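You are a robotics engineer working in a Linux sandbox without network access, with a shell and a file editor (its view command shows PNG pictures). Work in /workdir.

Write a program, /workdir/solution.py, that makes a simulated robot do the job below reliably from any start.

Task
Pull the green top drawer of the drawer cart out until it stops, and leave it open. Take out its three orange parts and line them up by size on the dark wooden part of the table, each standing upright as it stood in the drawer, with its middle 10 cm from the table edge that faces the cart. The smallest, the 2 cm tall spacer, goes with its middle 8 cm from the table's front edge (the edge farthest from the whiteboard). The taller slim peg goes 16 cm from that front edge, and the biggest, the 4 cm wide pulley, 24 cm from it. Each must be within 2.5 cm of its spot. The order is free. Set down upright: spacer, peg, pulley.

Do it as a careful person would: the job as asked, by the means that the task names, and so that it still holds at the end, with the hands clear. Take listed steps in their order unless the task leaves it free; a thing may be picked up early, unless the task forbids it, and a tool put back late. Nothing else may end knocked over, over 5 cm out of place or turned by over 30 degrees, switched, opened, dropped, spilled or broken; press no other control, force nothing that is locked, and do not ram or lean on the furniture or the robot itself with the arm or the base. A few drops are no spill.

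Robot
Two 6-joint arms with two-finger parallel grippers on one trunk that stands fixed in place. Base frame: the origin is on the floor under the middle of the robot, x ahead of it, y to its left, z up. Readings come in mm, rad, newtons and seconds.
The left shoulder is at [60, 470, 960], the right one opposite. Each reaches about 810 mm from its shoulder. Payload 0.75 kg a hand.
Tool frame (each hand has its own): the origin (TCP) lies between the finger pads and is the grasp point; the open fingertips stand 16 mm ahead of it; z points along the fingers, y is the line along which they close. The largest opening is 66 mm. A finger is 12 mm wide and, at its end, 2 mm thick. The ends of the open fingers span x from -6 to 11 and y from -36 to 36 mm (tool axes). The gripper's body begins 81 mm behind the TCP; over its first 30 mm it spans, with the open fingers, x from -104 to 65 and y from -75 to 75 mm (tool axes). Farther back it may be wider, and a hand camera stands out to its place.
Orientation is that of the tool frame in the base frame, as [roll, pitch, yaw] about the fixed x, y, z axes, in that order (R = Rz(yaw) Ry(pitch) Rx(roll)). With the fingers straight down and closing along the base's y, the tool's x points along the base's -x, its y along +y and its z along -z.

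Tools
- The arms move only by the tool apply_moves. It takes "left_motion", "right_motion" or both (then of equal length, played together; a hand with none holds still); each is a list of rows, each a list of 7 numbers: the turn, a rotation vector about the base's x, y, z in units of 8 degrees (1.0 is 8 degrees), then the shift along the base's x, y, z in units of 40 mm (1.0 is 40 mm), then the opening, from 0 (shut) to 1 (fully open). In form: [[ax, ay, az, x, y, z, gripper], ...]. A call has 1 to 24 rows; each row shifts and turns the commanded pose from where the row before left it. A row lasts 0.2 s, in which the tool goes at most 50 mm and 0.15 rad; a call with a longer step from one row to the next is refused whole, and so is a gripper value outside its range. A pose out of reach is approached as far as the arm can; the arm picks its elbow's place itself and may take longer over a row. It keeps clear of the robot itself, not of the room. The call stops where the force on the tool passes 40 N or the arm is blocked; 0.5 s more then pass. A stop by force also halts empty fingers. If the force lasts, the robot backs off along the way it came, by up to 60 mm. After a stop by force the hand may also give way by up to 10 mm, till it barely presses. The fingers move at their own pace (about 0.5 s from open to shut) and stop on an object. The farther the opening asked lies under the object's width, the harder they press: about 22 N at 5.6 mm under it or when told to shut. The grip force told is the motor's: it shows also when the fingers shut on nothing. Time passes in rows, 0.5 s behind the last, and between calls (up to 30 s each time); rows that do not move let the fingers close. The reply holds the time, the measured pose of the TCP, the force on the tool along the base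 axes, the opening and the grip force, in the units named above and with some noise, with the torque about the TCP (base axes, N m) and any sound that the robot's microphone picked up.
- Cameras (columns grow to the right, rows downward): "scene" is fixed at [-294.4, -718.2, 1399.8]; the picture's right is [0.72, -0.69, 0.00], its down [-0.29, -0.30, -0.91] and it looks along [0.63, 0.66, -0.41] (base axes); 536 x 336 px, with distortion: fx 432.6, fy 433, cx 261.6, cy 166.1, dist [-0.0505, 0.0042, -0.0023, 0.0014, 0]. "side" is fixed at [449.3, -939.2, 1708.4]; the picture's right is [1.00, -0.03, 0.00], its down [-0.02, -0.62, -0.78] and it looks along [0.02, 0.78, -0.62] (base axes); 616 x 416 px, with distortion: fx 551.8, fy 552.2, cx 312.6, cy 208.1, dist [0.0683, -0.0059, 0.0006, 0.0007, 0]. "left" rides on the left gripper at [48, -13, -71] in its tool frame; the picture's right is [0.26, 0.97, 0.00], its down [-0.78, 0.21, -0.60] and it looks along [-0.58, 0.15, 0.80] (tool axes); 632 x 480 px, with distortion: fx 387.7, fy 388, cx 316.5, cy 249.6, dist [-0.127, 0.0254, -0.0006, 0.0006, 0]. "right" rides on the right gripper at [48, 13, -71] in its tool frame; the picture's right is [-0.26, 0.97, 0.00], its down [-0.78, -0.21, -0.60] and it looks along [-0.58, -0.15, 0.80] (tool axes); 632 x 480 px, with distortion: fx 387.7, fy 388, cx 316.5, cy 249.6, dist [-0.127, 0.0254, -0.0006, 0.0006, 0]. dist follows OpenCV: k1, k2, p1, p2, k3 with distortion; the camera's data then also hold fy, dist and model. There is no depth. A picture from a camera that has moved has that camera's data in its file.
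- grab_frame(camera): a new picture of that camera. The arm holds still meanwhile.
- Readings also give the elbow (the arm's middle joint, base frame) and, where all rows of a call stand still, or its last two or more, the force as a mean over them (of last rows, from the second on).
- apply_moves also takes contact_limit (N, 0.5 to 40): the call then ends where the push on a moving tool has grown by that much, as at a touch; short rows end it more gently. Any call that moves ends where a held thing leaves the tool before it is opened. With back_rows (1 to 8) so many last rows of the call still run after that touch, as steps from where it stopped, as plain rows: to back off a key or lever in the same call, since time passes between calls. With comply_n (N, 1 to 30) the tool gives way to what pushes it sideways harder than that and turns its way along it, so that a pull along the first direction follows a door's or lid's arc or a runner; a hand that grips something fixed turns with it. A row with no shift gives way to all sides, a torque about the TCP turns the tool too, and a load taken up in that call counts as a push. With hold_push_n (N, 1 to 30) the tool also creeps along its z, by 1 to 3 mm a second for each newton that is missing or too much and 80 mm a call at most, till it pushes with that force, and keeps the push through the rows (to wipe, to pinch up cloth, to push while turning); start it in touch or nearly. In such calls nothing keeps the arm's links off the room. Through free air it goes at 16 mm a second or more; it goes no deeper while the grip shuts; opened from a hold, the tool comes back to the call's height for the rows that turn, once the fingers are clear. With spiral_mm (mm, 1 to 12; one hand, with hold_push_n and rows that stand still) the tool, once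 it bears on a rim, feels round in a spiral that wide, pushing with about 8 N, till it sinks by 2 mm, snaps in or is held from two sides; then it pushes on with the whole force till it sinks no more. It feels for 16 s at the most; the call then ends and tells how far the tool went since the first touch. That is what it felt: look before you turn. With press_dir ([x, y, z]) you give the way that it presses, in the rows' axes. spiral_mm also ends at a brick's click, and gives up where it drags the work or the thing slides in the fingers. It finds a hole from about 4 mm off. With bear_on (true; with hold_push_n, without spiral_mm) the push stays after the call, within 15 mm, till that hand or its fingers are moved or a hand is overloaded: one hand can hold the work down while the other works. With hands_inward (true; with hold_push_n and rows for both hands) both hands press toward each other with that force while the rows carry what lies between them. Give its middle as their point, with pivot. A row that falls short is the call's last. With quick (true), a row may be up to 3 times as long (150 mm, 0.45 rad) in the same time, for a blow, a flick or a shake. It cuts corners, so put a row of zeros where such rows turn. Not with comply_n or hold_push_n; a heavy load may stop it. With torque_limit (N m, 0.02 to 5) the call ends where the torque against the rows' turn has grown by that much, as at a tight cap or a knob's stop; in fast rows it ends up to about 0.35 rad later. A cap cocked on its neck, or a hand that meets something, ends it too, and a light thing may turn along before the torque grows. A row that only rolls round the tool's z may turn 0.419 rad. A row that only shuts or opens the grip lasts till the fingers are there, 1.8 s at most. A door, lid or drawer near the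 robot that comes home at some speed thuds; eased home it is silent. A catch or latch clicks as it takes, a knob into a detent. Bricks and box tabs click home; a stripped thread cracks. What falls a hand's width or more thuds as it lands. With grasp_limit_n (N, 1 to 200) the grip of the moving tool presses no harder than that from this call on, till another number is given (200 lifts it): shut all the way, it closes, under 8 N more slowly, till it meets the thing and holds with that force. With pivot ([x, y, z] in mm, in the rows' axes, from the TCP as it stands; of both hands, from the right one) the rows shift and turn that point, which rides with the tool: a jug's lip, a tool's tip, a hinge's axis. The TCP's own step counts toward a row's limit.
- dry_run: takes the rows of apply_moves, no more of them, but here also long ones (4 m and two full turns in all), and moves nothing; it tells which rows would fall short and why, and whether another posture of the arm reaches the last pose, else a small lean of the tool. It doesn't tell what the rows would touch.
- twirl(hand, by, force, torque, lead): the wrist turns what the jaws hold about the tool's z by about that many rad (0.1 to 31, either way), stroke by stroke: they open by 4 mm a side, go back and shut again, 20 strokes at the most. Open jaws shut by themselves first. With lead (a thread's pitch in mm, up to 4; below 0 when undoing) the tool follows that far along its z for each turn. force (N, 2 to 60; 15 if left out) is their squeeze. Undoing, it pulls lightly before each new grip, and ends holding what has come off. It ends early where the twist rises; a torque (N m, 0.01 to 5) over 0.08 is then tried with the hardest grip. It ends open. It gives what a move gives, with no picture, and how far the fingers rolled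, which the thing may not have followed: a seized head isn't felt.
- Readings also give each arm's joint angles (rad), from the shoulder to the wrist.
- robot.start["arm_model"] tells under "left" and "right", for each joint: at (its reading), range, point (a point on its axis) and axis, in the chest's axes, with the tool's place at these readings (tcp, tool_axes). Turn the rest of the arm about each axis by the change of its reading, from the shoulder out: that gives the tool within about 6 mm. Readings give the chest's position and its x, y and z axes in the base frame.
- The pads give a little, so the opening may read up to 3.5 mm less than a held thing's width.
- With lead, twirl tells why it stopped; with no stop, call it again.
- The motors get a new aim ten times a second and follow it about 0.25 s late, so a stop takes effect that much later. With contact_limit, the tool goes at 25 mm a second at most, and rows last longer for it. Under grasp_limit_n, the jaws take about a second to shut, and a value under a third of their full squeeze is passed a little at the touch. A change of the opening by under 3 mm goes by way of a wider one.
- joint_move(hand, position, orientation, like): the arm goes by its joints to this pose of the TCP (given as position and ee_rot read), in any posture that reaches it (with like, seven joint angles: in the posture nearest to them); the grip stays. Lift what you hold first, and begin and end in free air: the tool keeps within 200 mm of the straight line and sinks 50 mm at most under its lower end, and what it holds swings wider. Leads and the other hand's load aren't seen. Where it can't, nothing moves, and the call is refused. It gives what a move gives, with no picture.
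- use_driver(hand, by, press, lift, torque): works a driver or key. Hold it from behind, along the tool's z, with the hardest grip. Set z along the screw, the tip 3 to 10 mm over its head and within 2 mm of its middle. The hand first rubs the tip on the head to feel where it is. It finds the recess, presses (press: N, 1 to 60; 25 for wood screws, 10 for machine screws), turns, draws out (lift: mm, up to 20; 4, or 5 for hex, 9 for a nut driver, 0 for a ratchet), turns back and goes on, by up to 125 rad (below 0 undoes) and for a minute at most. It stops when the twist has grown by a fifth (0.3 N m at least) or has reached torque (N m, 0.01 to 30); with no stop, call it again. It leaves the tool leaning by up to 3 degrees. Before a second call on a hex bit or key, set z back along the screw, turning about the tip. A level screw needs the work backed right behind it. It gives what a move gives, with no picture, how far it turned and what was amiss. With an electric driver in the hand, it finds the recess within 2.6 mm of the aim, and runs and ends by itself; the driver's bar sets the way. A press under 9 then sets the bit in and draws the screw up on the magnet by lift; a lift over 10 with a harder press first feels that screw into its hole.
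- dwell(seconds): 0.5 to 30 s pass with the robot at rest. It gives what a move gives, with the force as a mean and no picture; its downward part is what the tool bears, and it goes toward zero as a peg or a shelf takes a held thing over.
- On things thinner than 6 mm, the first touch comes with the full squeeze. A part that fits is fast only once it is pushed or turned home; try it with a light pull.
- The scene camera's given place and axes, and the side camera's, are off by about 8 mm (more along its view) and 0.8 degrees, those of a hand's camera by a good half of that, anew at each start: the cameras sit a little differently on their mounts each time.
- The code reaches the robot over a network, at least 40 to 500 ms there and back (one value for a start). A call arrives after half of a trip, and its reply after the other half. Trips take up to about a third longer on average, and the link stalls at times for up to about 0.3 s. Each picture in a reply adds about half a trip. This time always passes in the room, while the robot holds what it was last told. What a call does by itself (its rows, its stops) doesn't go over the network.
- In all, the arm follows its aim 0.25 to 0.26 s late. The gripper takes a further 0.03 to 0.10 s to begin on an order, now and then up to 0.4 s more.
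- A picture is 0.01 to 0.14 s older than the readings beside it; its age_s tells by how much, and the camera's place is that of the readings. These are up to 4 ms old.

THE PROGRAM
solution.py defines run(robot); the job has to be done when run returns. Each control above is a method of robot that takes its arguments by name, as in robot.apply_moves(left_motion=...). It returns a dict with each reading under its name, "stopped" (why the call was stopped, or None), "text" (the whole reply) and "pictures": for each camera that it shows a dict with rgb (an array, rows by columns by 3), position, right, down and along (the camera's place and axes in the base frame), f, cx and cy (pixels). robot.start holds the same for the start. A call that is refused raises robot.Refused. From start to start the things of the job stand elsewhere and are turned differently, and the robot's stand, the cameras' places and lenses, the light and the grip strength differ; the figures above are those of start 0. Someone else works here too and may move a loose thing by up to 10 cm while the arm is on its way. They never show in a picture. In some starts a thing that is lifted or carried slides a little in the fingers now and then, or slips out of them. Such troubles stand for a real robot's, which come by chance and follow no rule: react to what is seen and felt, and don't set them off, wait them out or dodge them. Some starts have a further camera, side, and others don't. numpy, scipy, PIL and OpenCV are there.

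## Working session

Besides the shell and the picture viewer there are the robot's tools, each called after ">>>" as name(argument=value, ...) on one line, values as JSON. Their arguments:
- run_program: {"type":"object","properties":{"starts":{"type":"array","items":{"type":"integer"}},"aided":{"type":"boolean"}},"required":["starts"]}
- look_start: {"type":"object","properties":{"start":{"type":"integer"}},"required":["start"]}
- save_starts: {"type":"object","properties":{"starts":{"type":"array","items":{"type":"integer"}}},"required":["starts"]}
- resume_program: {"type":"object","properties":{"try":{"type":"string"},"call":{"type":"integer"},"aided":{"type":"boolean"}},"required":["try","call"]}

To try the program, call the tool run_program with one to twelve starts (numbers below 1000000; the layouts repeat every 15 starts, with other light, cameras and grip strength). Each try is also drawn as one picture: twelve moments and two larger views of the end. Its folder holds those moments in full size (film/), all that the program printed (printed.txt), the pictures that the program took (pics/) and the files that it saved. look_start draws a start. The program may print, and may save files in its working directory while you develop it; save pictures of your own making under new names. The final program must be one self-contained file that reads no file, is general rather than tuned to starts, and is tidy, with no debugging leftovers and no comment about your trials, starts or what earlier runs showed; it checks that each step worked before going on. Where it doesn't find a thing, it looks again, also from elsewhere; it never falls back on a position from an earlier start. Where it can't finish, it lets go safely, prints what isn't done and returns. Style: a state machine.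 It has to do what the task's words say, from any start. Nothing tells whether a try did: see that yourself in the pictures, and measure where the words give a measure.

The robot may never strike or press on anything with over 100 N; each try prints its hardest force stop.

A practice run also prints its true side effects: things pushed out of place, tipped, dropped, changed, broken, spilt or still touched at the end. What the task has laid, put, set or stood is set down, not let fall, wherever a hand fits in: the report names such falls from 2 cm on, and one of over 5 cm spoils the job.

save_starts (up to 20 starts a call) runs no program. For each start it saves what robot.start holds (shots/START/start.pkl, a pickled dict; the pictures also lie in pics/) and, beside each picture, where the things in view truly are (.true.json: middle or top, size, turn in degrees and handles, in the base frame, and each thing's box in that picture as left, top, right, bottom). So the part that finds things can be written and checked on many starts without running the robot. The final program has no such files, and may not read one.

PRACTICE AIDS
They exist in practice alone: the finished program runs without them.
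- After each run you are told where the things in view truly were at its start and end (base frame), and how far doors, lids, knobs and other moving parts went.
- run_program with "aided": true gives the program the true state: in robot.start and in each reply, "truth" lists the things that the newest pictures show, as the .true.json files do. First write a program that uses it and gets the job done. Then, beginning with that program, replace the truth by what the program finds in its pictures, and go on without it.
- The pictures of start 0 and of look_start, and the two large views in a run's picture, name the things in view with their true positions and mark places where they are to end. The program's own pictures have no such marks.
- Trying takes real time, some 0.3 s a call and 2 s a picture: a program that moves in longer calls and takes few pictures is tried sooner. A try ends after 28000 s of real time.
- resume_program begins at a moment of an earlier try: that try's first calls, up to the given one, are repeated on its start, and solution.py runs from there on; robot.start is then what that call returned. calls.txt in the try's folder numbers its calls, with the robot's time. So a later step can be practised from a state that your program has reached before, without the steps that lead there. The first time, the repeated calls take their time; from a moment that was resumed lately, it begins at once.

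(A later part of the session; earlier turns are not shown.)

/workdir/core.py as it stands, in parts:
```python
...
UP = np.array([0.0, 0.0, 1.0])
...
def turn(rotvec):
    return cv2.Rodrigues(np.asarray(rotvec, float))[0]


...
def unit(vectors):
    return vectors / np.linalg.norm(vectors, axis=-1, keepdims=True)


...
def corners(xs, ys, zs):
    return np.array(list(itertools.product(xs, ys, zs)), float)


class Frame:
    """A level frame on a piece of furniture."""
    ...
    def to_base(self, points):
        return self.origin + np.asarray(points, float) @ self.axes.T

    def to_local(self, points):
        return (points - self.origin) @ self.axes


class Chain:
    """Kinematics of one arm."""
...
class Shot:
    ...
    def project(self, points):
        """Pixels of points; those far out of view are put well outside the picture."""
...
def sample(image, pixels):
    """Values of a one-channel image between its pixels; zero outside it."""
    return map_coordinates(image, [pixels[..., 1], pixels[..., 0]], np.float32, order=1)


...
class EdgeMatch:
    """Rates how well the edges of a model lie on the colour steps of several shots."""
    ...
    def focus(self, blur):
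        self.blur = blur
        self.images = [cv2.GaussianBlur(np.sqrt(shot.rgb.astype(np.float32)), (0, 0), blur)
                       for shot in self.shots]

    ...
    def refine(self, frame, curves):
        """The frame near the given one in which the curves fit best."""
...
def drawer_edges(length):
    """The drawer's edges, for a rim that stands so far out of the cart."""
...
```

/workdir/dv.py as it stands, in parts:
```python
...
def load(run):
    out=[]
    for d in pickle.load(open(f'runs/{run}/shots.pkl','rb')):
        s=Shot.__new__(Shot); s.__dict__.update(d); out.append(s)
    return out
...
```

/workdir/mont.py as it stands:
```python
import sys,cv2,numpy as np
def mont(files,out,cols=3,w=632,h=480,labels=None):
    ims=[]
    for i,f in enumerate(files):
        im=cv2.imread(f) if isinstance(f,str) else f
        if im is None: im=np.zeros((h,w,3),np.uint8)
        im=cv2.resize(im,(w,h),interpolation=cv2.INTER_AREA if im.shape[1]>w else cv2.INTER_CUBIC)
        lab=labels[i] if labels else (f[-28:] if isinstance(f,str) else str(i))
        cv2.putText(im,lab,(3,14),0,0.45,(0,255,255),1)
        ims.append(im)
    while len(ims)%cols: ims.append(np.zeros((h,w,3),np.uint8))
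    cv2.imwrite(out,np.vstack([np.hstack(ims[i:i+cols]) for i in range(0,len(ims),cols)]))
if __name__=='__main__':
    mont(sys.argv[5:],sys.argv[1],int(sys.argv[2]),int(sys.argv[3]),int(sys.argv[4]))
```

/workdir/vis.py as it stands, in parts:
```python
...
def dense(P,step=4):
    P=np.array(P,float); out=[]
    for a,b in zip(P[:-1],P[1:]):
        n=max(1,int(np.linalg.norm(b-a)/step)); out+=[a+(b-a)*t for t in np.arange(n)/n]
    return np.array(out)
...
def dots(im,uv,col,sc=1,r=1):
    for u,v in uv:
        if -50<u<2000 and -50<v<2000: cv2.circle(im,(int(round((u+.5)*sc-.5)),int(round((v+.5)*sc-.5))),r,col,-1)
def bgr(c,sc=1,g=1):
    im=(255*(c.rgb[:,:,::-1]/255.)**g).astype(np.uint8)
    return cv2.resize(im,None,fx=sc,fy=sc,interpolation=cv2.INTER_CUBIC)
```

```bash
cd /workdir && cat > t10.py <<'E'
from dv import *
S=load('007_start8'); print(len(S))
mont([bgr(s,1,.8) for s in S[19:25]],'v/a.png',3,632,480)
mont([bgr(s,1,.8) for s in S[25:29]],'v/b.png',2,632,480)
for s in S[19:]: print(s.place, s.tool[0])
print({k:v for k,v in S[-1].truth.items() if k in ('spacer','peg','pulley')}); print(list(S[-1].truth))
E
python3 t10.py; cat vis.py
```

```text
29
[ 402.1 -272.6 1047. ] [ 453.5 -283.5  977.9]
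[ 432.7 -285.4 1125.9] [ 473.6 -285.2 1049.2]
[ 495.7 -424.5 1027.4] [ 519.6 -377.1  958.6]
[ 476.3 -154.3 1027.9] [ 502.4 -200.   959.1]
[ 455.8 -279.8  978.5] [ 510.6 -266.5  912.8]
[ 464.6 -300.3  949.9] [ 519.7 -316.6  884.6]
[ 342.8 -289.5  958.2] [ 414.1 -288.2  908.6]
[ 268.7 -284.5  993.3] [ 330.9 -286.9  932.5]
[ 311.8 -453.7  991. ] [ 362.2 -416.1  930.9]
[ 563.7 -333.6  982.6] [ 539.4 -288.9  912.4]
{}
['green cart drawer', 'long printed spacer', 'work table', 'solid printed peg', 'printed pulley', 'printed mount block', 'heat shrink pack', 'sticky note block', 'upper maroon cart drawer', 'sanding sheet pack', 'voltage converter board', 'lower maroon cart drawer', 'bus adapter board', 'signal wire', 'block three brass insert', 'orange cart drawer', 'black coat']
import numpy as np, cv2, pickle
from scipy.spatial.transform import Rotation as Rot
from mont import mont
class Cam:
    def __init__(s,p):
        s.rgb=p['rgb']; s.p=np.array(p['position'],float)
        R=np.array([p['right'],p['down'],p['along']],float).T
        s.R=Rot.from_matrix(R).as_matrix()
        s.K=np.array([[p['f'],0,p['cx']],[0,p.get('fy',p['f']),p['cy']],[0,0,1]]); s.d=np.array(p.get('dist',np.zeros(5)),float)
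    def proj(s,P,p=None,R=None):
        p=s.p if p is None else p; R=s.R if R is None else R
        Q=(np.atleast_2d(P)-p)@R
        z=np.maximum(Q[:,2],1e-3); x=Q[:,0]/z; y=Q[:,1]/z; r2=np.minimum(x*x+y*y,2.5)
        k1,k2,p1,p2,k3=s.d; g=1+k1*r2+k2*r2*r2+k3*r2**3
        u=x*g+2*p1*x*y+p2*(r2+2*x*x); v=y*g+p1*(r2+2*y*y)+2*p2*x*y
        uv=np.c_[u*s.K[0,0]+s.K[0,2],v*s.K[1,1]+s.K[1,2]]
        uv[(Q[:,2]<5)|(r2>=2.5)]=-1e4
        return uv
    def rays(s,uv):
        n=cv2.undistortPointsIter(np.array(uv,float).reshape(-1,1,2),s.K,s.d,None,None,(3,30,1e-8)).reshape(-1,2)
        return np.c_[n,np.ones(len(n))]@s.R.T
    def onz(s,uv,z):
        r=s.rays(uv); return s.p+r*((z-s.p[2])/r[:,2])[:,None]
def dense(P,step=4):
    P=np.array(P,float); out=[]
    for a,b in zip(P[:-1],P[1:]):
        n=max(1,int(np.linalg.norm(b-a)/step)); out+=[a+(b-a)*t for t in np.arange(n)/n]
    return np.array(out)
def boxtop(c,s,yaw):
    R=Rot.from_euler('z',yaw,degrees=True).as_matrix()
    return np.array([c+R@np.array([a*s[0]/2,b*s[1]/2,s[2]/2]) for a,b in[(1,1),(1,-1),(-1,-1),(-1,1),(1,1)]])
def dots(im,uv,col,sc=1,r=1):
    for u,v in uv:
        if -50<u<2000 and -50<v<2000: cv2.circle(im,(int(round((u+.5)*sc-.5)),int(round((v+.5)*sc-.5))),r,col,-1)
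def bgr(c,sc=1,g=1):
    im=(255*(c.rgb[:,:,::-1]/255.)**g).astype(np.uint8)
    return cv2.resize(im,None,fx=sc,fy=sc,interpolation=cv2.INTER_CUBIC)
```

View /workdir/v/a.png

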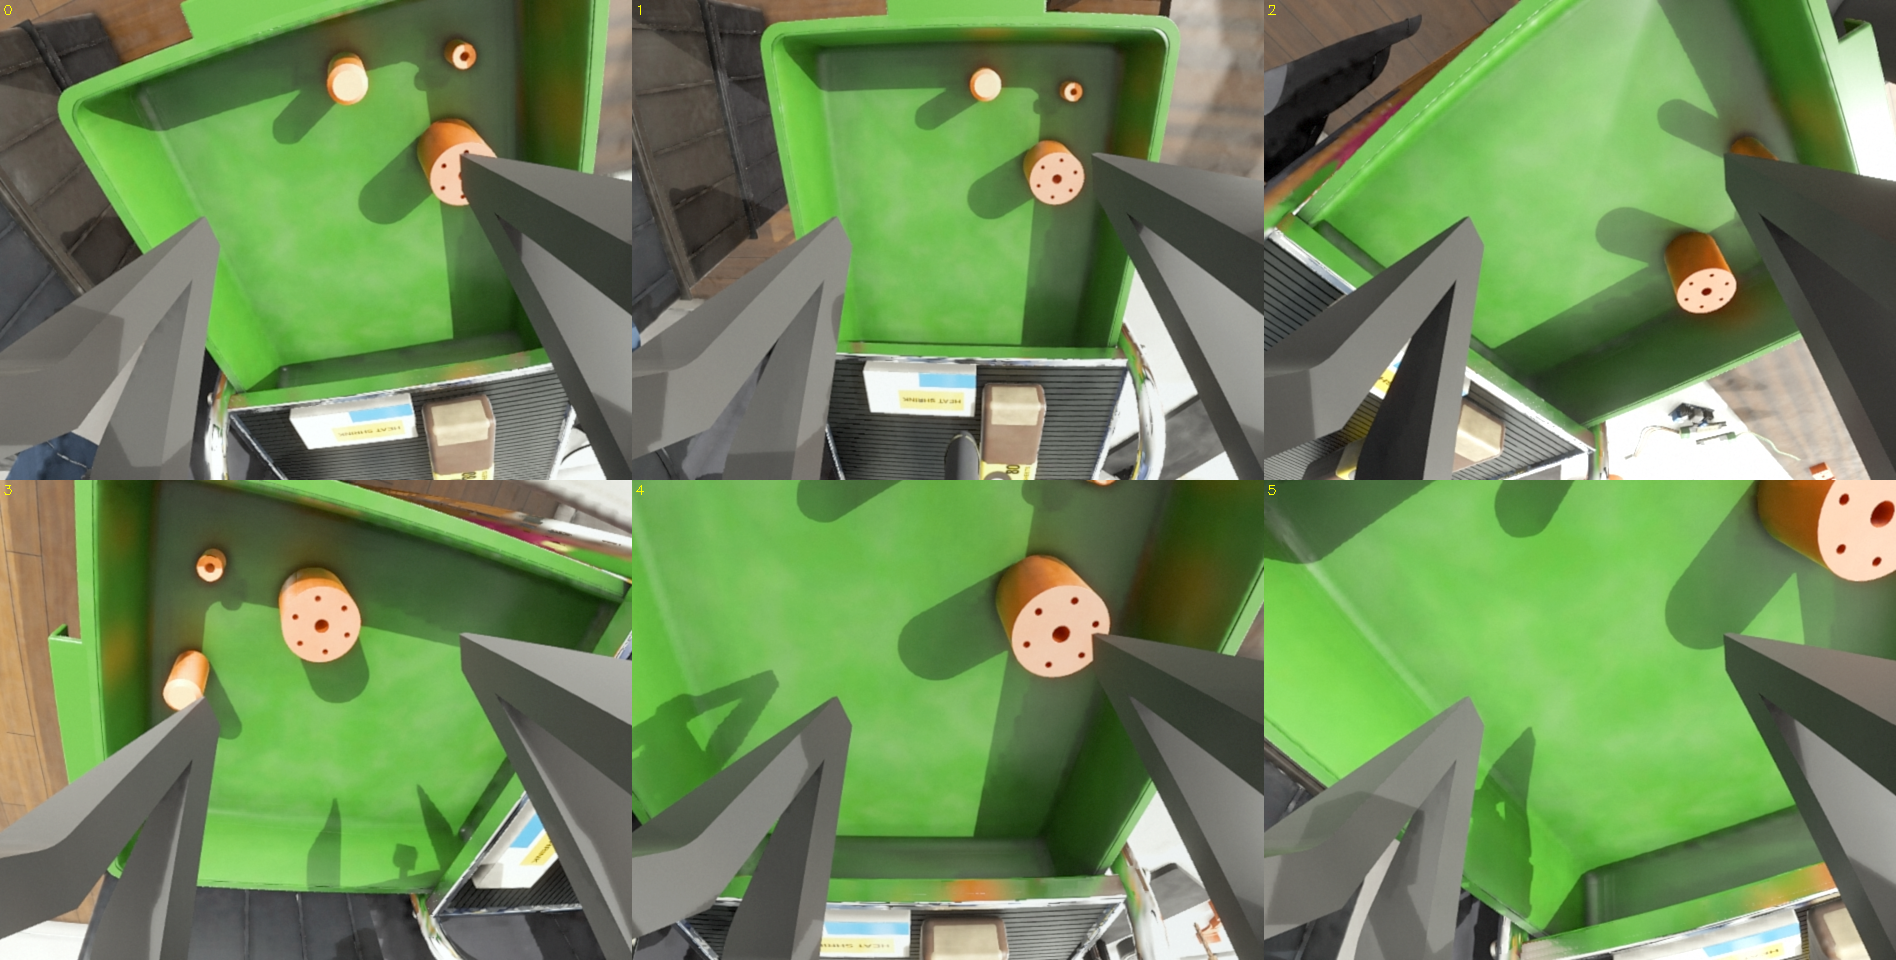

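View /workdir/v/b.png

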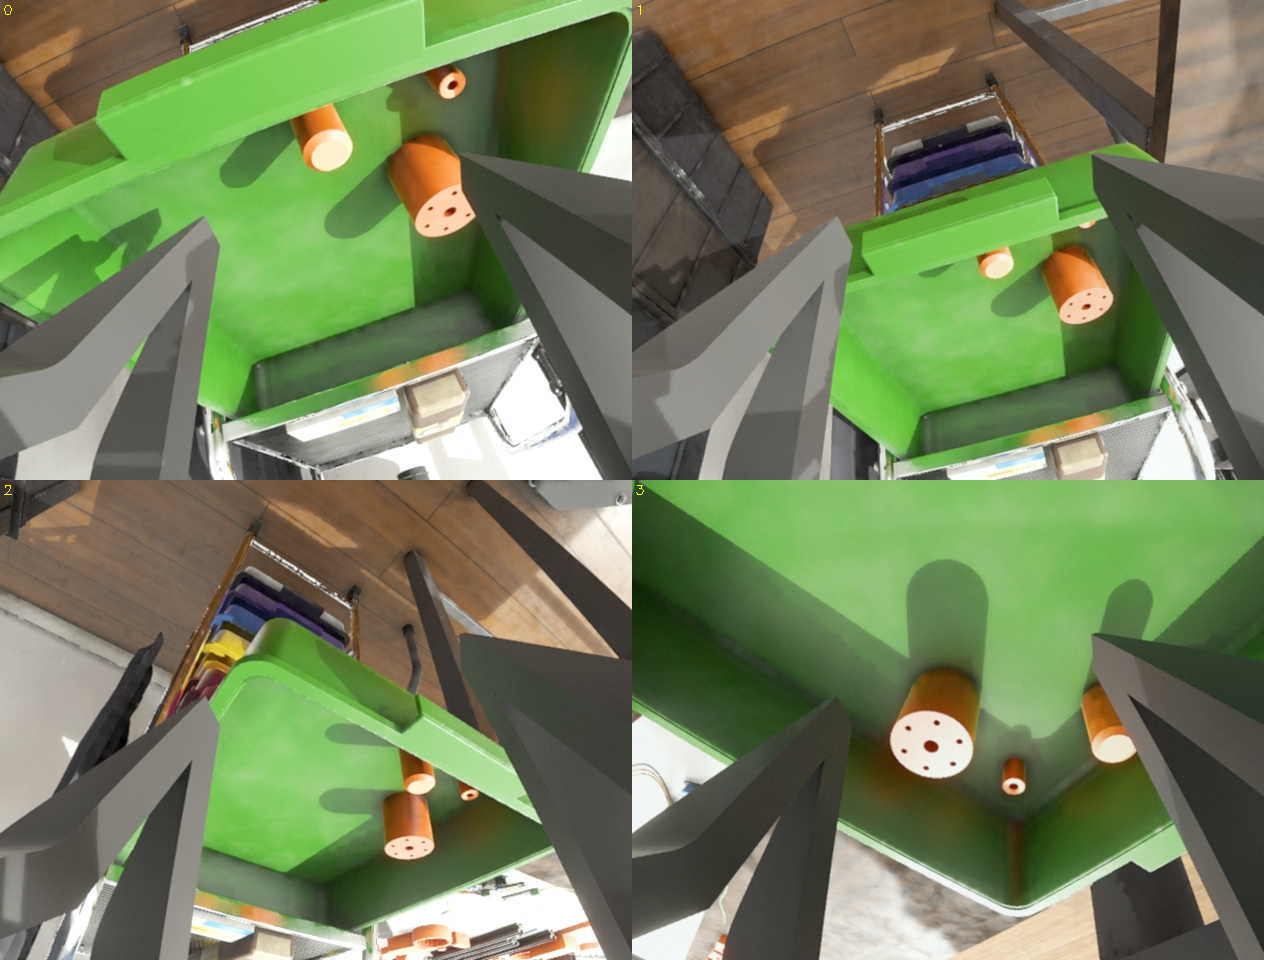

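```bash
cd /workdir && cat > t10.py <<'E'
from dv import *
S=load('007_start8')[19:]
D=Frame([651.7,-287.3,851.6],0.0201); D=Frame(D.to_base([-234,0,0]),D.yaw); print(D.origin)
for sel in (range(10),[0,1],[0,1,2,3],[1],[1,3]):
    D2=EdgeMatch([S[i] for i in sel]).refine(D,drawer_edges(250)); print(D2.origin,np.degrees(D2.yaw))
D=EdgeMatch(S).refine(D,drawer_edges(250))
for k in ('green cart drawer','long printed spacer','solid printed peg','printed pulley'): print(S[0].truth[k])
ims=[]
for i in (0,1,3,9):
    s=S[i]; im=bgr(s,1.5,.8)
    dots(im,s.project(D.to_base(drawer_edges(250).reshape(-1,3))),(0,0,255),1.5)
    dots(im,s.project(D.to_base(dense([(300,-120,-65),(10,-120,-65),(10,120,-65),(300,120,-65),(300,-120,-65)],8))),(255,0,255),1.5)
    dots(im,s.project(D.to_base(dense([(254,-140,22),(254,140,22)],8))),(255,0,0),1.5)
    dots(im,s.project(D.to_base(dense([(254,-140,4),(254,140,4)],8))),(255,0,0),1.5)
    ims.append(im)
mont(ims,'v/a.png',2,948,720)
E
python3 t10.py
```

```text
[ 417.7 -292.   851.6]
[ 416.7 -291.1  851.1] 1.1902645524702793
[ 416.1 -291.7  853.2] 0.7301957591512453
[ 417.1 -291.6  853. ] 0.8287056085058698
[ 416.4 -292.   853.5] 1.018057986625017
[ 416.8 -291.8  853.1] 1.1002228874204505
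{'name': 'green cart drawer', 'centre': [581.0, -300.0, 800.0], 'handles': [[399.0, -300.0, 844.0]], 'moves': 'slides', 'axis': [-1.0, 0.0, 0.0], 'now': 260.0, 'shut_open': [0.0, 260.0]}
{'name': 'long printed spacer', 'centre': [466.0, -217.0, 797.0], 'size': [14.0, 13.0, 20.0], 'yaw': -99.0, 'tilt': 0, 'foot_top_z': [787.0, 807.0]}
{'name': 'solid printed peg', 'centre': [460.0, -286.0, 809.0], 'size': [22.0, 22.0, 45.0], 'yaw': 18.0, 'tilt': 0, 'foot_top_z': [787.0, 832.0]}
{'name': 'printed pulley', 'centre': [529.0, -229.0, 809.0], 'size': [42.0, 42.0, 45.0], 'yaw': -8.0, 'tilt': 0, 'foot_top_z': [787.0, 832.0]}
```

View /workdir/v/a.png

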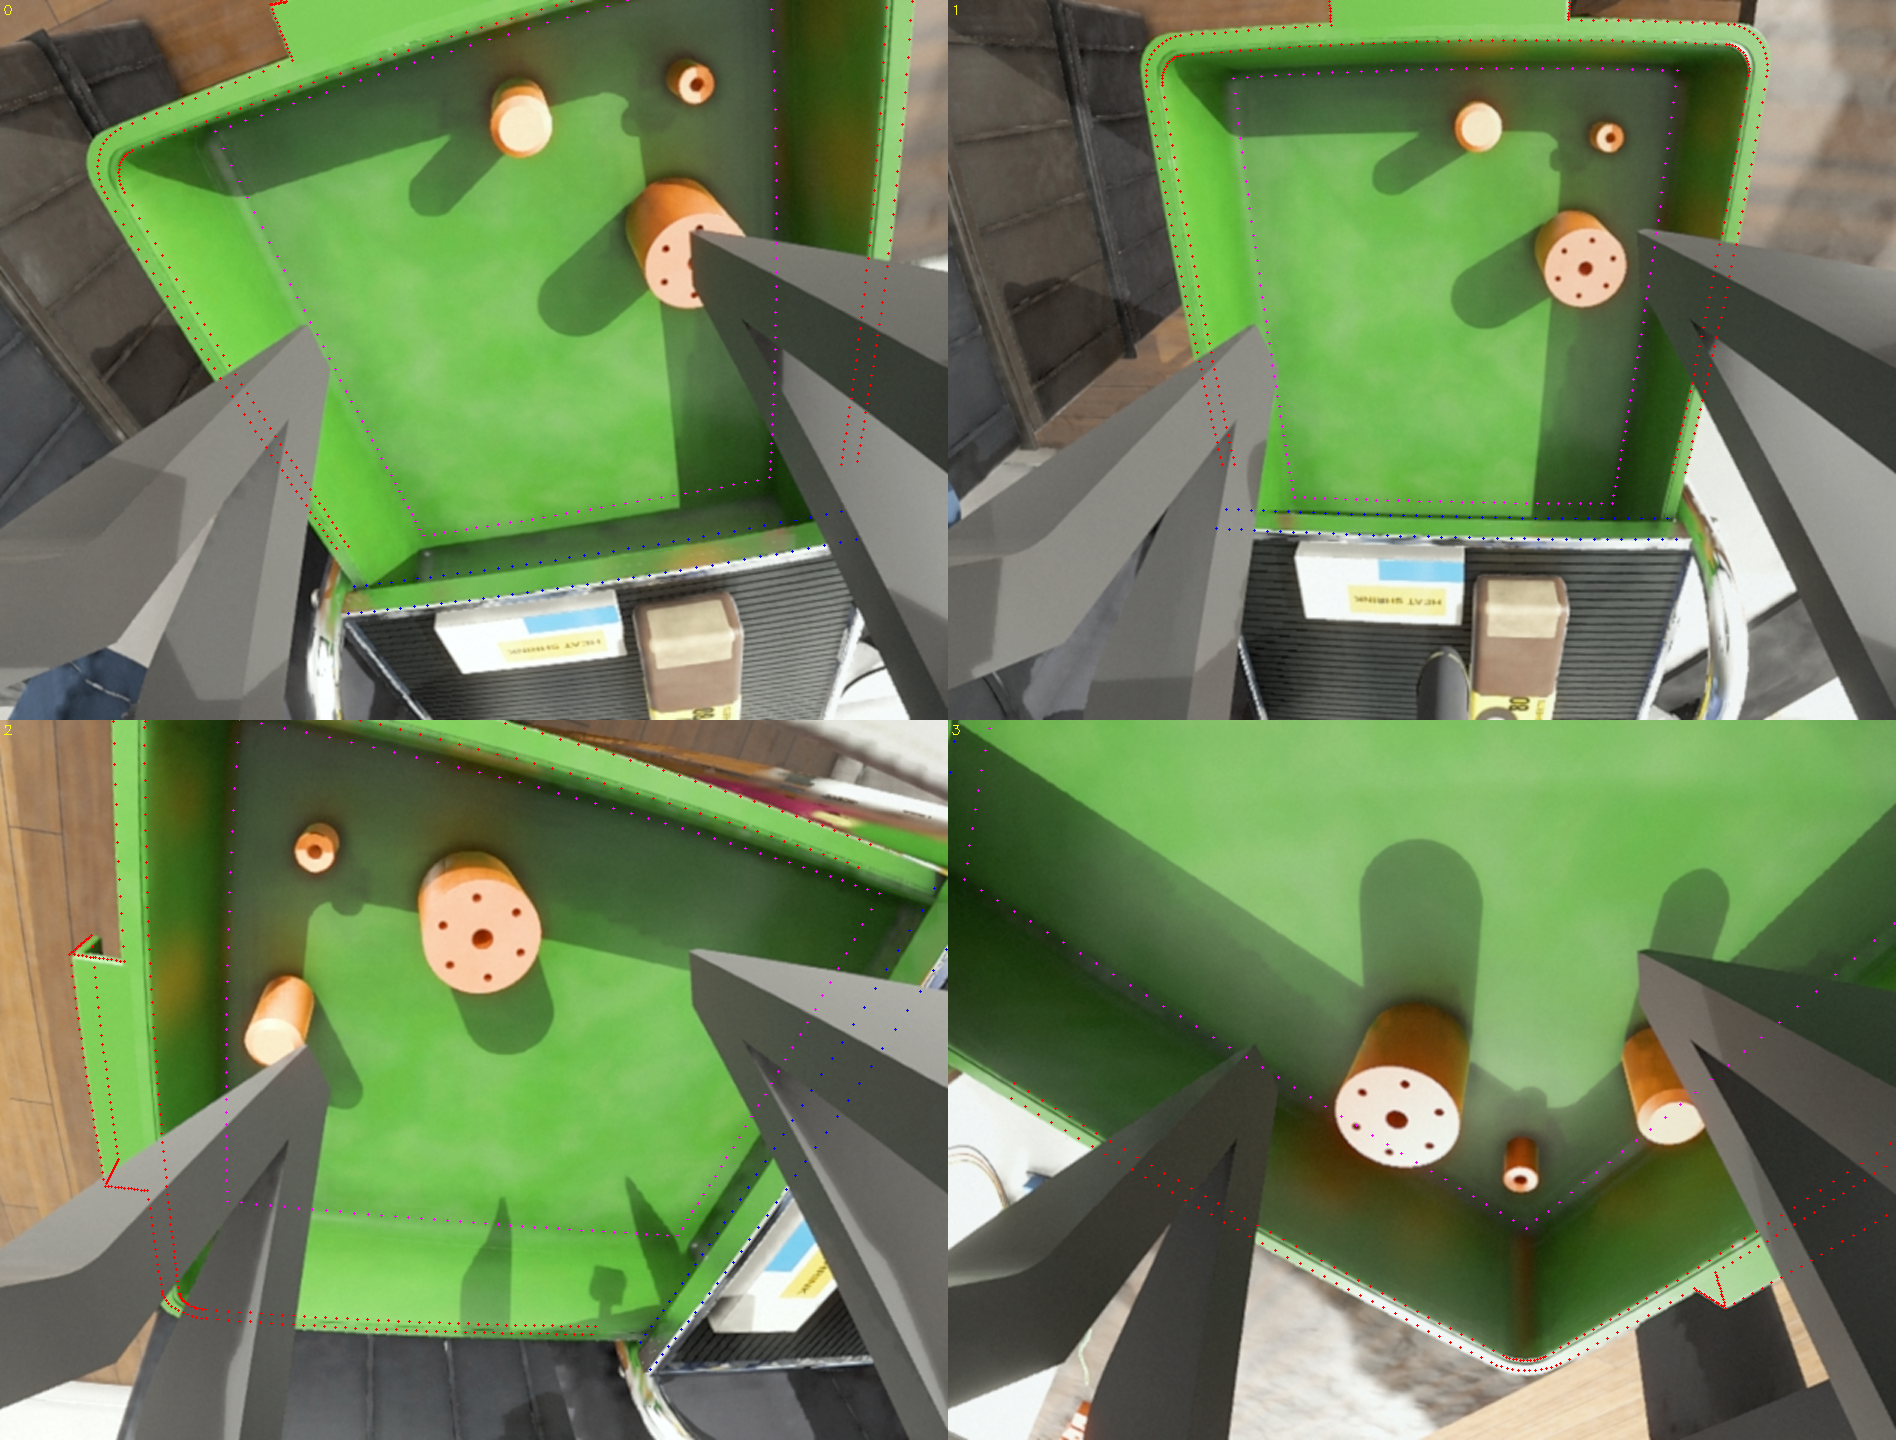

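```bash
cd /workdir && cat > src/d_parts.py <<'E'
# ---------------------------------------------------------------------------- parts

Part = namedtuple("Part", "name radius height spot")  # a cylinder; its spot is in the table's frame
Stance = namedtuple("Stance", "centre axis")  # the axis points to the part's top
PARTS = (Part("pulley", 21.0, 45.0, (240.0, 100.0)),
         Part("peg", 11.0, 45.0, (160.0, 100.0)),
         Part("spacer", 6.75, 20.0, (80.0, 100.0)))


def orangeness(rgb):
    """How much each pixel looks like a part: plainly orange, or pale with glare."""
    red, green, blue = np.moveaxis(cv2.GaussianBlur(rgb, (0, 0), 1).astype(np.float32), -1, 0)
    plain = np.clip(((red - green) / (red + 12) - 0.2) / 0.12, 0, 1)
    pale = np.clip((red - 205) / 25, 0, 1) * np.clip((red - green) / 20, 0, 1)
    return np.maximum(plain, pale) * (green > 0.9 * blue)


def outlines(part, centres, axes, eye):
    """Closed rows of points along the outline that a part shows to an eye, one row a stance."""
    along = ((eye - centres) * axes).sum(1, keepdims=True)
    toward = eye - centres - along * axes + 1e-6
    graze = np.arccos(np.minimum(part.radius / np.linalg.norm(toward, axis=1, keepdims=True), 1))
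    front, flank = unit(toward)[:, None], np.cross(axes, unit(toward))[:, None]
    arcs = []
    for end in (1, -1):
        sweep = 2 * np.pi * (end * along > part.height / 2) - 2 * graze
        angles = (graze + sweep * np.linspace(0, 1, 15)[::end])[..., None]
        arcs.append((centres + end * part.height / 2 * axes)[:, None]
                    + part.radius * (np.cos(angles) * front + np.sin(angles) * flank))
    top, foot = arcs
    return np.concatenate([top, np.linspace(top[:, -1], foot[:, 0], 6, axis=1)[:, 1:-1],
                           foot, np.linspace(foot[:, -1], top[:, 0], 6, axis=1)[:, 1:]], axis=1)


class PartMatch(EdgeMatch):
    """Finds parts by laying their outlines on several shots."""

    def __init__(self, shots):
        super().__init__(shots)
        self.orange = [orangeness(shot.rgb) for shot in shots]

    def rate(self, part, centres, axes):
        """For each stance, from 0 to 1: is the outline sharp, with orange inside it and none outside?"""
        total, seen = 0.0, 0.1
        for shot, image, orange, free in zip(self.shots, self.images, self.orange, self.free):
            pixels = shot.project(outlines(part, centres, axes, shot.place))
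            middle = shot.project(centres)[:, None]
            rim, pieces = (pixels[:, 1:] + pixels[:, :-1]) / 2, np.diff(pixels, axis=1) + 1e-6
            outward = unit(pieces)[..., ::-1] * (1, -1)
            outward *= self.blur * np.sign((outward * (rim - middle)).sum(2, keepdims=True))
            inner, outer = (cv2.remap(image, (rim + side).astype(np.float32), None, cv2.INTER_LINEAR)
                            for side in (-outward, outward))
            step = np.linalg.norm(inner - outer, axis=2)
            colour = sample(orange, rim - 1.5 * outward) - sample(orange, rim + 1.5 * outward)
            weights = np.linalg.norm(pieces, axis=2)
            weights *= sample(free, rim) / weights.sum(1, keepdims=True)
            total = total + (weights * (step / (step + 2) + colour / 2)).sum(1)
            seen = seen + weights.sum(1)
        return total / seen

    def settle(self, part, stance, shifts, turns=()):
        """The best stance near the given one, moved along the shifts and about the turns, and its rating."""
        moves = np.array([[*shift, 0, 0, 0] for shift in shifts] + [[0, 0, 0, *about] for about in turns])
        moves = np.array(list(itertools.product((0, -1, 1), repeat=len(moves)))) @ moves
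        for blur, stride in ((4.0, 2.0), (2.0, 1.0), (2.0, 0.4)):
            self.focus(blur)
            for _ in range(8):
                centres = stance.centre + stride * moves[:, :3]
                axes = unit(stance.axis + np.cross(moves[:, 3:], stance.axis) * 2 * stride / part.height)
                ratings = self.rate(part, centres, axes)
                stance = Stance(centres[ratings.argmax()], axes[ratings.argmax()])
                if ratings.argmax() == 0:
                    break
        return stance, ratings.max()

    def seek(self, part, floor):
        """The best stance, standing or lying, over any of the floor's points, and its rating."""
        lying = [turn(angle * UP)[0] for angle in np.radians(np.arange(0, 180, 15))]
        results = [(None, 0.0)]
        for axes, height, turns in (([UP], part.height / 2, []), (lying, part.radius, [UP])):
            centres = floor + height * UP
            nearby = sum(sample(cv2.blur(orange * free, (15, 15)), shot.project(centres))
                         for shot, orange, free in zip(self.shots, self.orange, self.free))
            centres = centres[nearby > max(0.4 * nearby.max(), 0.1)]
            if len(centres):
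                ratings = np.array([self.rate(part, centres, np.tile(axis, (len(centres), 1))) for axis in axes])
                which, where = np.unravel_index(ratings.argmax(), ratings.shape)
                results.append(self.settle(part, Stance(centres[where], axes[which]), np.eye(3), turns))
        return max(results, key=lambda result: result[1])

    def blank(self, part, stance):
        """Leave a known part's pixels out of all further ratings."""
        for shot, free in zip(self.shots, self.free):
            pixels = shot.project(outlines(part, stance.centre[None], stance.axis[None], shot.place))
            if pixels.min() > -500:
                cv2.fillPoly(free, pixels.round().astype(np.int32), 0)
                cv2.polylines(free, pixels.round().astype(np.int32), True, 0, 11)


E
cat src/a_head.py src/b_cam.py src/c_furn.py src/d_parts.py src/e_arm.py > core.py
cat > t10.py <<'E'
from dv import *
import time
S=load('007_start8')[19:]
D=Frame([416.7,-291.5,852.5],0.0201)
fl=D.to_base(corners(np.arange(10,300,3),np.arange(-120,121,3),(-65,)))
for sel in ([0,1],[0,1,2,3],[1,3],[3,9],[1],[6]):
    t=time.time(); M=PartMatch([S[i] for i in sel]); print(sel)
    for p in PARTS:
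        st,r=M.seek(p,fl); print('  ',p.name,D.to_local(st.centre),st.axis,round(r,2)); M.blank(p,st)
    print('  left',[round(M.seek(p,fl)[1],2) for p in PARTS],time.time()-t)
st=pickle.load(open('shots/0/start.pkl','rb')); c=Chain(st,'right'); np.set_printoptions(precision=2); print(c.limits,c.rest,c.points,c.spindles,c.tcp,c.tool)
E
python3 t10.py
```

```text
[0, 1]
   pulley [107.4  71.4 -44.3] [0. 0. 1.] 1.05
   peg [ 39.   13.4 -51.3] [0. 0. 1.] 0.98
   spacer [ 44.  83. -55.] [0. 0. 1.] 1.08
  left [0.0, 0.0, 0.0] 0.5118551254272461
[0, 1, 2, 3]
   pulley [106.4  71.  -42.1] [0. 0. 1.] 1.08
   peg [ 37.4  14.  -44.3] [0. 0. 1.] 0.98
   spacer [ 44.   83.  -54.6] [0. 0. 1.] 1.12
  left [0.0, 0.0, 0.0] 1.0072550773620605
[1, 3]
   pulley [106.6  71.  -42.3] [0. 0. 1.] 1.07
   peg [ 37.4  14.  -42.3] [0. 0. 1.] 1.06
   spacer [ 43.6  83.  -54.4] [0. 0. 1.] 1.13
  left [0.0, 0.0, 0.0] 0.5079200267791748
[3, 9]
   pulley [106.6  70.4 -44.9] [0. 0. 1.] 0.93
   peg [ 37.   13.6 -45.5] [0. 0. 1.] 1.02
   spacer [ 43.6  82.6 -56. ] [0. 0. 1.] 1.13
  left [np.float64(0.23), np.float64(0.34), np.float64(0.36)] 0.8126156330108643
[1]
   pulley [108.   72.4 -46.9] [0. 0. 1.] 1.05
   peg [ 37.8  14.  -44.7] [0. 0. 1.] 1.0
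   spacer [ 44.  83. -55.] [0. 0. 1.] 1.05
  left [0.0, 0.0, 0.0] 0.296825647354126
[6]
   pulley [107.4  71.  -43.5] [0. 0. 1.] 0.98
   peg [ 60.6  15.7 -48.2] [-1.  -0.1  0. ] 0.64
   spacer [ 60.3  93.9 -75. ] [0. 0. 1.] 0.86
  left [0.0, 0.0, 0.0] 0.32040882110595703
[[-3.05  3.05]
 [-1.82  1.22]
 [ 0.03  3.11]
 [-3.05  3.05]
 [-1.83  2.2 ]
 [-3.05  3.05]] [ 0.69  0.04  1.53 -0.    1.58  0.69] [[  59.81 -469.91  911.9 ]
 [  59.81 -469.91  960.  ]
 [ 115.12 -424.52 1257.4 ]
 [ 269.74 -297.75 1257.1 ]
 [ 347.05 -234.27 1257.  ]
 [ 346.25 -234.97 1152.2 ]] [[ 0.    0.    1.  ]
 [-0.63  0.77  0.  ]
 [-0.63  0.77  0.  ]
 [ 0.77  0.63 -0.  ]
 [-0.63  0.77 -0.  ]
 [-0.01 -0.01 -1.  ]] [ 345.55 -235.57 1057.2 ] [[-1.    0.   -0.01]
 [ 0.    1.   -0.01]
 [ 0.01 -0.01 -1.  ]]
```

```bash
cd /workdir && cat > t10.py <<'E'
import json,glob,numpy as np
for s in range(15):
    T={}
    for f in glob.glob(f'shots/{s}/pics/*.true.json'):
        j=json.load(open(f)); j=j if isinstance(j,list) else j.get('things',j)
        for t in j: T[(t['name'],tuple(t.get('centre',t.get('top'))))]=t
    tb=[t for (n,c),t in T.items() if n=='work table'][0]; c=np.array(tb.get('top',tb.get('centre')))-[490,610,0]
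    out=[]
    for (n,p),t in T.items():
        l=np.array(p)-c
        if -50<l[0]<430 and -20<l[1]<450 and n!='work table': out.append((n[:14],l.astype(int).tolist(),[int(v) for v in t.get('size',[])]))
    print(s,out)
E
python3 t10.py; ls runs/007_start8/film | head -20
```

```text
0 []
1 [('voltage conver', [384, 196, 8], [58, 36, 16]), ('bus adapter bo', [389, 250, 6], [72, 20, 12])]
2 [('voltage conver', [385, 196, 8], [58, 36, 16]), ('bus adapter bo', [390, 250, 6], [72, 20, 12])]
3 []
4 [('voltage conver', [384, 196, 8], [58, 36, 16]), ('bus adapter bo', [389, 250, 6], [72, 20, 12])]
5 [('voltage conver', [384, 196, 8], [58, 36, 16]), ('bus adapter bo', [389, 250, 6], [72, 20, 12]), ('bus adapter bo', [388, 300, 6], [64, 20, 12]), ('signal wire', [321, 404, 1], []), ('signal wire', [323, 406, 1], [])]
6 [('voltage conver', [385, 196, 8], [58, 36, 16]), ('bus adapter bo', [390, 250, 6], [72, 20, 12])]
7 [('voltage conver', [385, 196, 8], [58, 36, 16]), ('bus adapter bo', [390, 250, 6], [72, 20, 12]), ('bus adapter bo', [389, 300, 6], [64, 20, 12])]
8 [('voltage conver', [384, 196, 8], [58, 36, 16]), ('bus adapter bo', [389, 250, 6], [72, 20, 12]), ('bus adapter bo', [388, 300, 6], [64, 20, 12]), ('signal wire', [321, 404, 1], []), ('signal wire', [323, 406, 1], [])]
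9 [('voltage conver', [384, 196, 8], [58, 36, 16]), ('bus adapter bo', [389, 250, 6], [72, 20, 12]), ('bus adapter bo', [388, 300, 6], [64, 20, 12]), ('signal wire', [321, 404, 1], []), ('signal wire', [323, 406, 1], [])]
00_0s.png
01_13s.png
02_25s.png
03_42s.png
04_55s.png
05_68s.png
06_88s.png
07_100s.png
08_114s.png
09_135s.png
10_150s.png
11_167s.pngTraceback (most recent call last):
  File "/workdir/t10.py", line 7, in <module>
    tb=[t for (n,c),t in T.items() if n=='work table'][0]; c=np.array(tb.get('top',tb.get('centre')))-[490,610,0]
       ~~~~~~~~~~~~~~~~~~~~~~~~~~~~~~~~~~~~~~~~~~~~~~~^^^
IndexError: list index out of range
```

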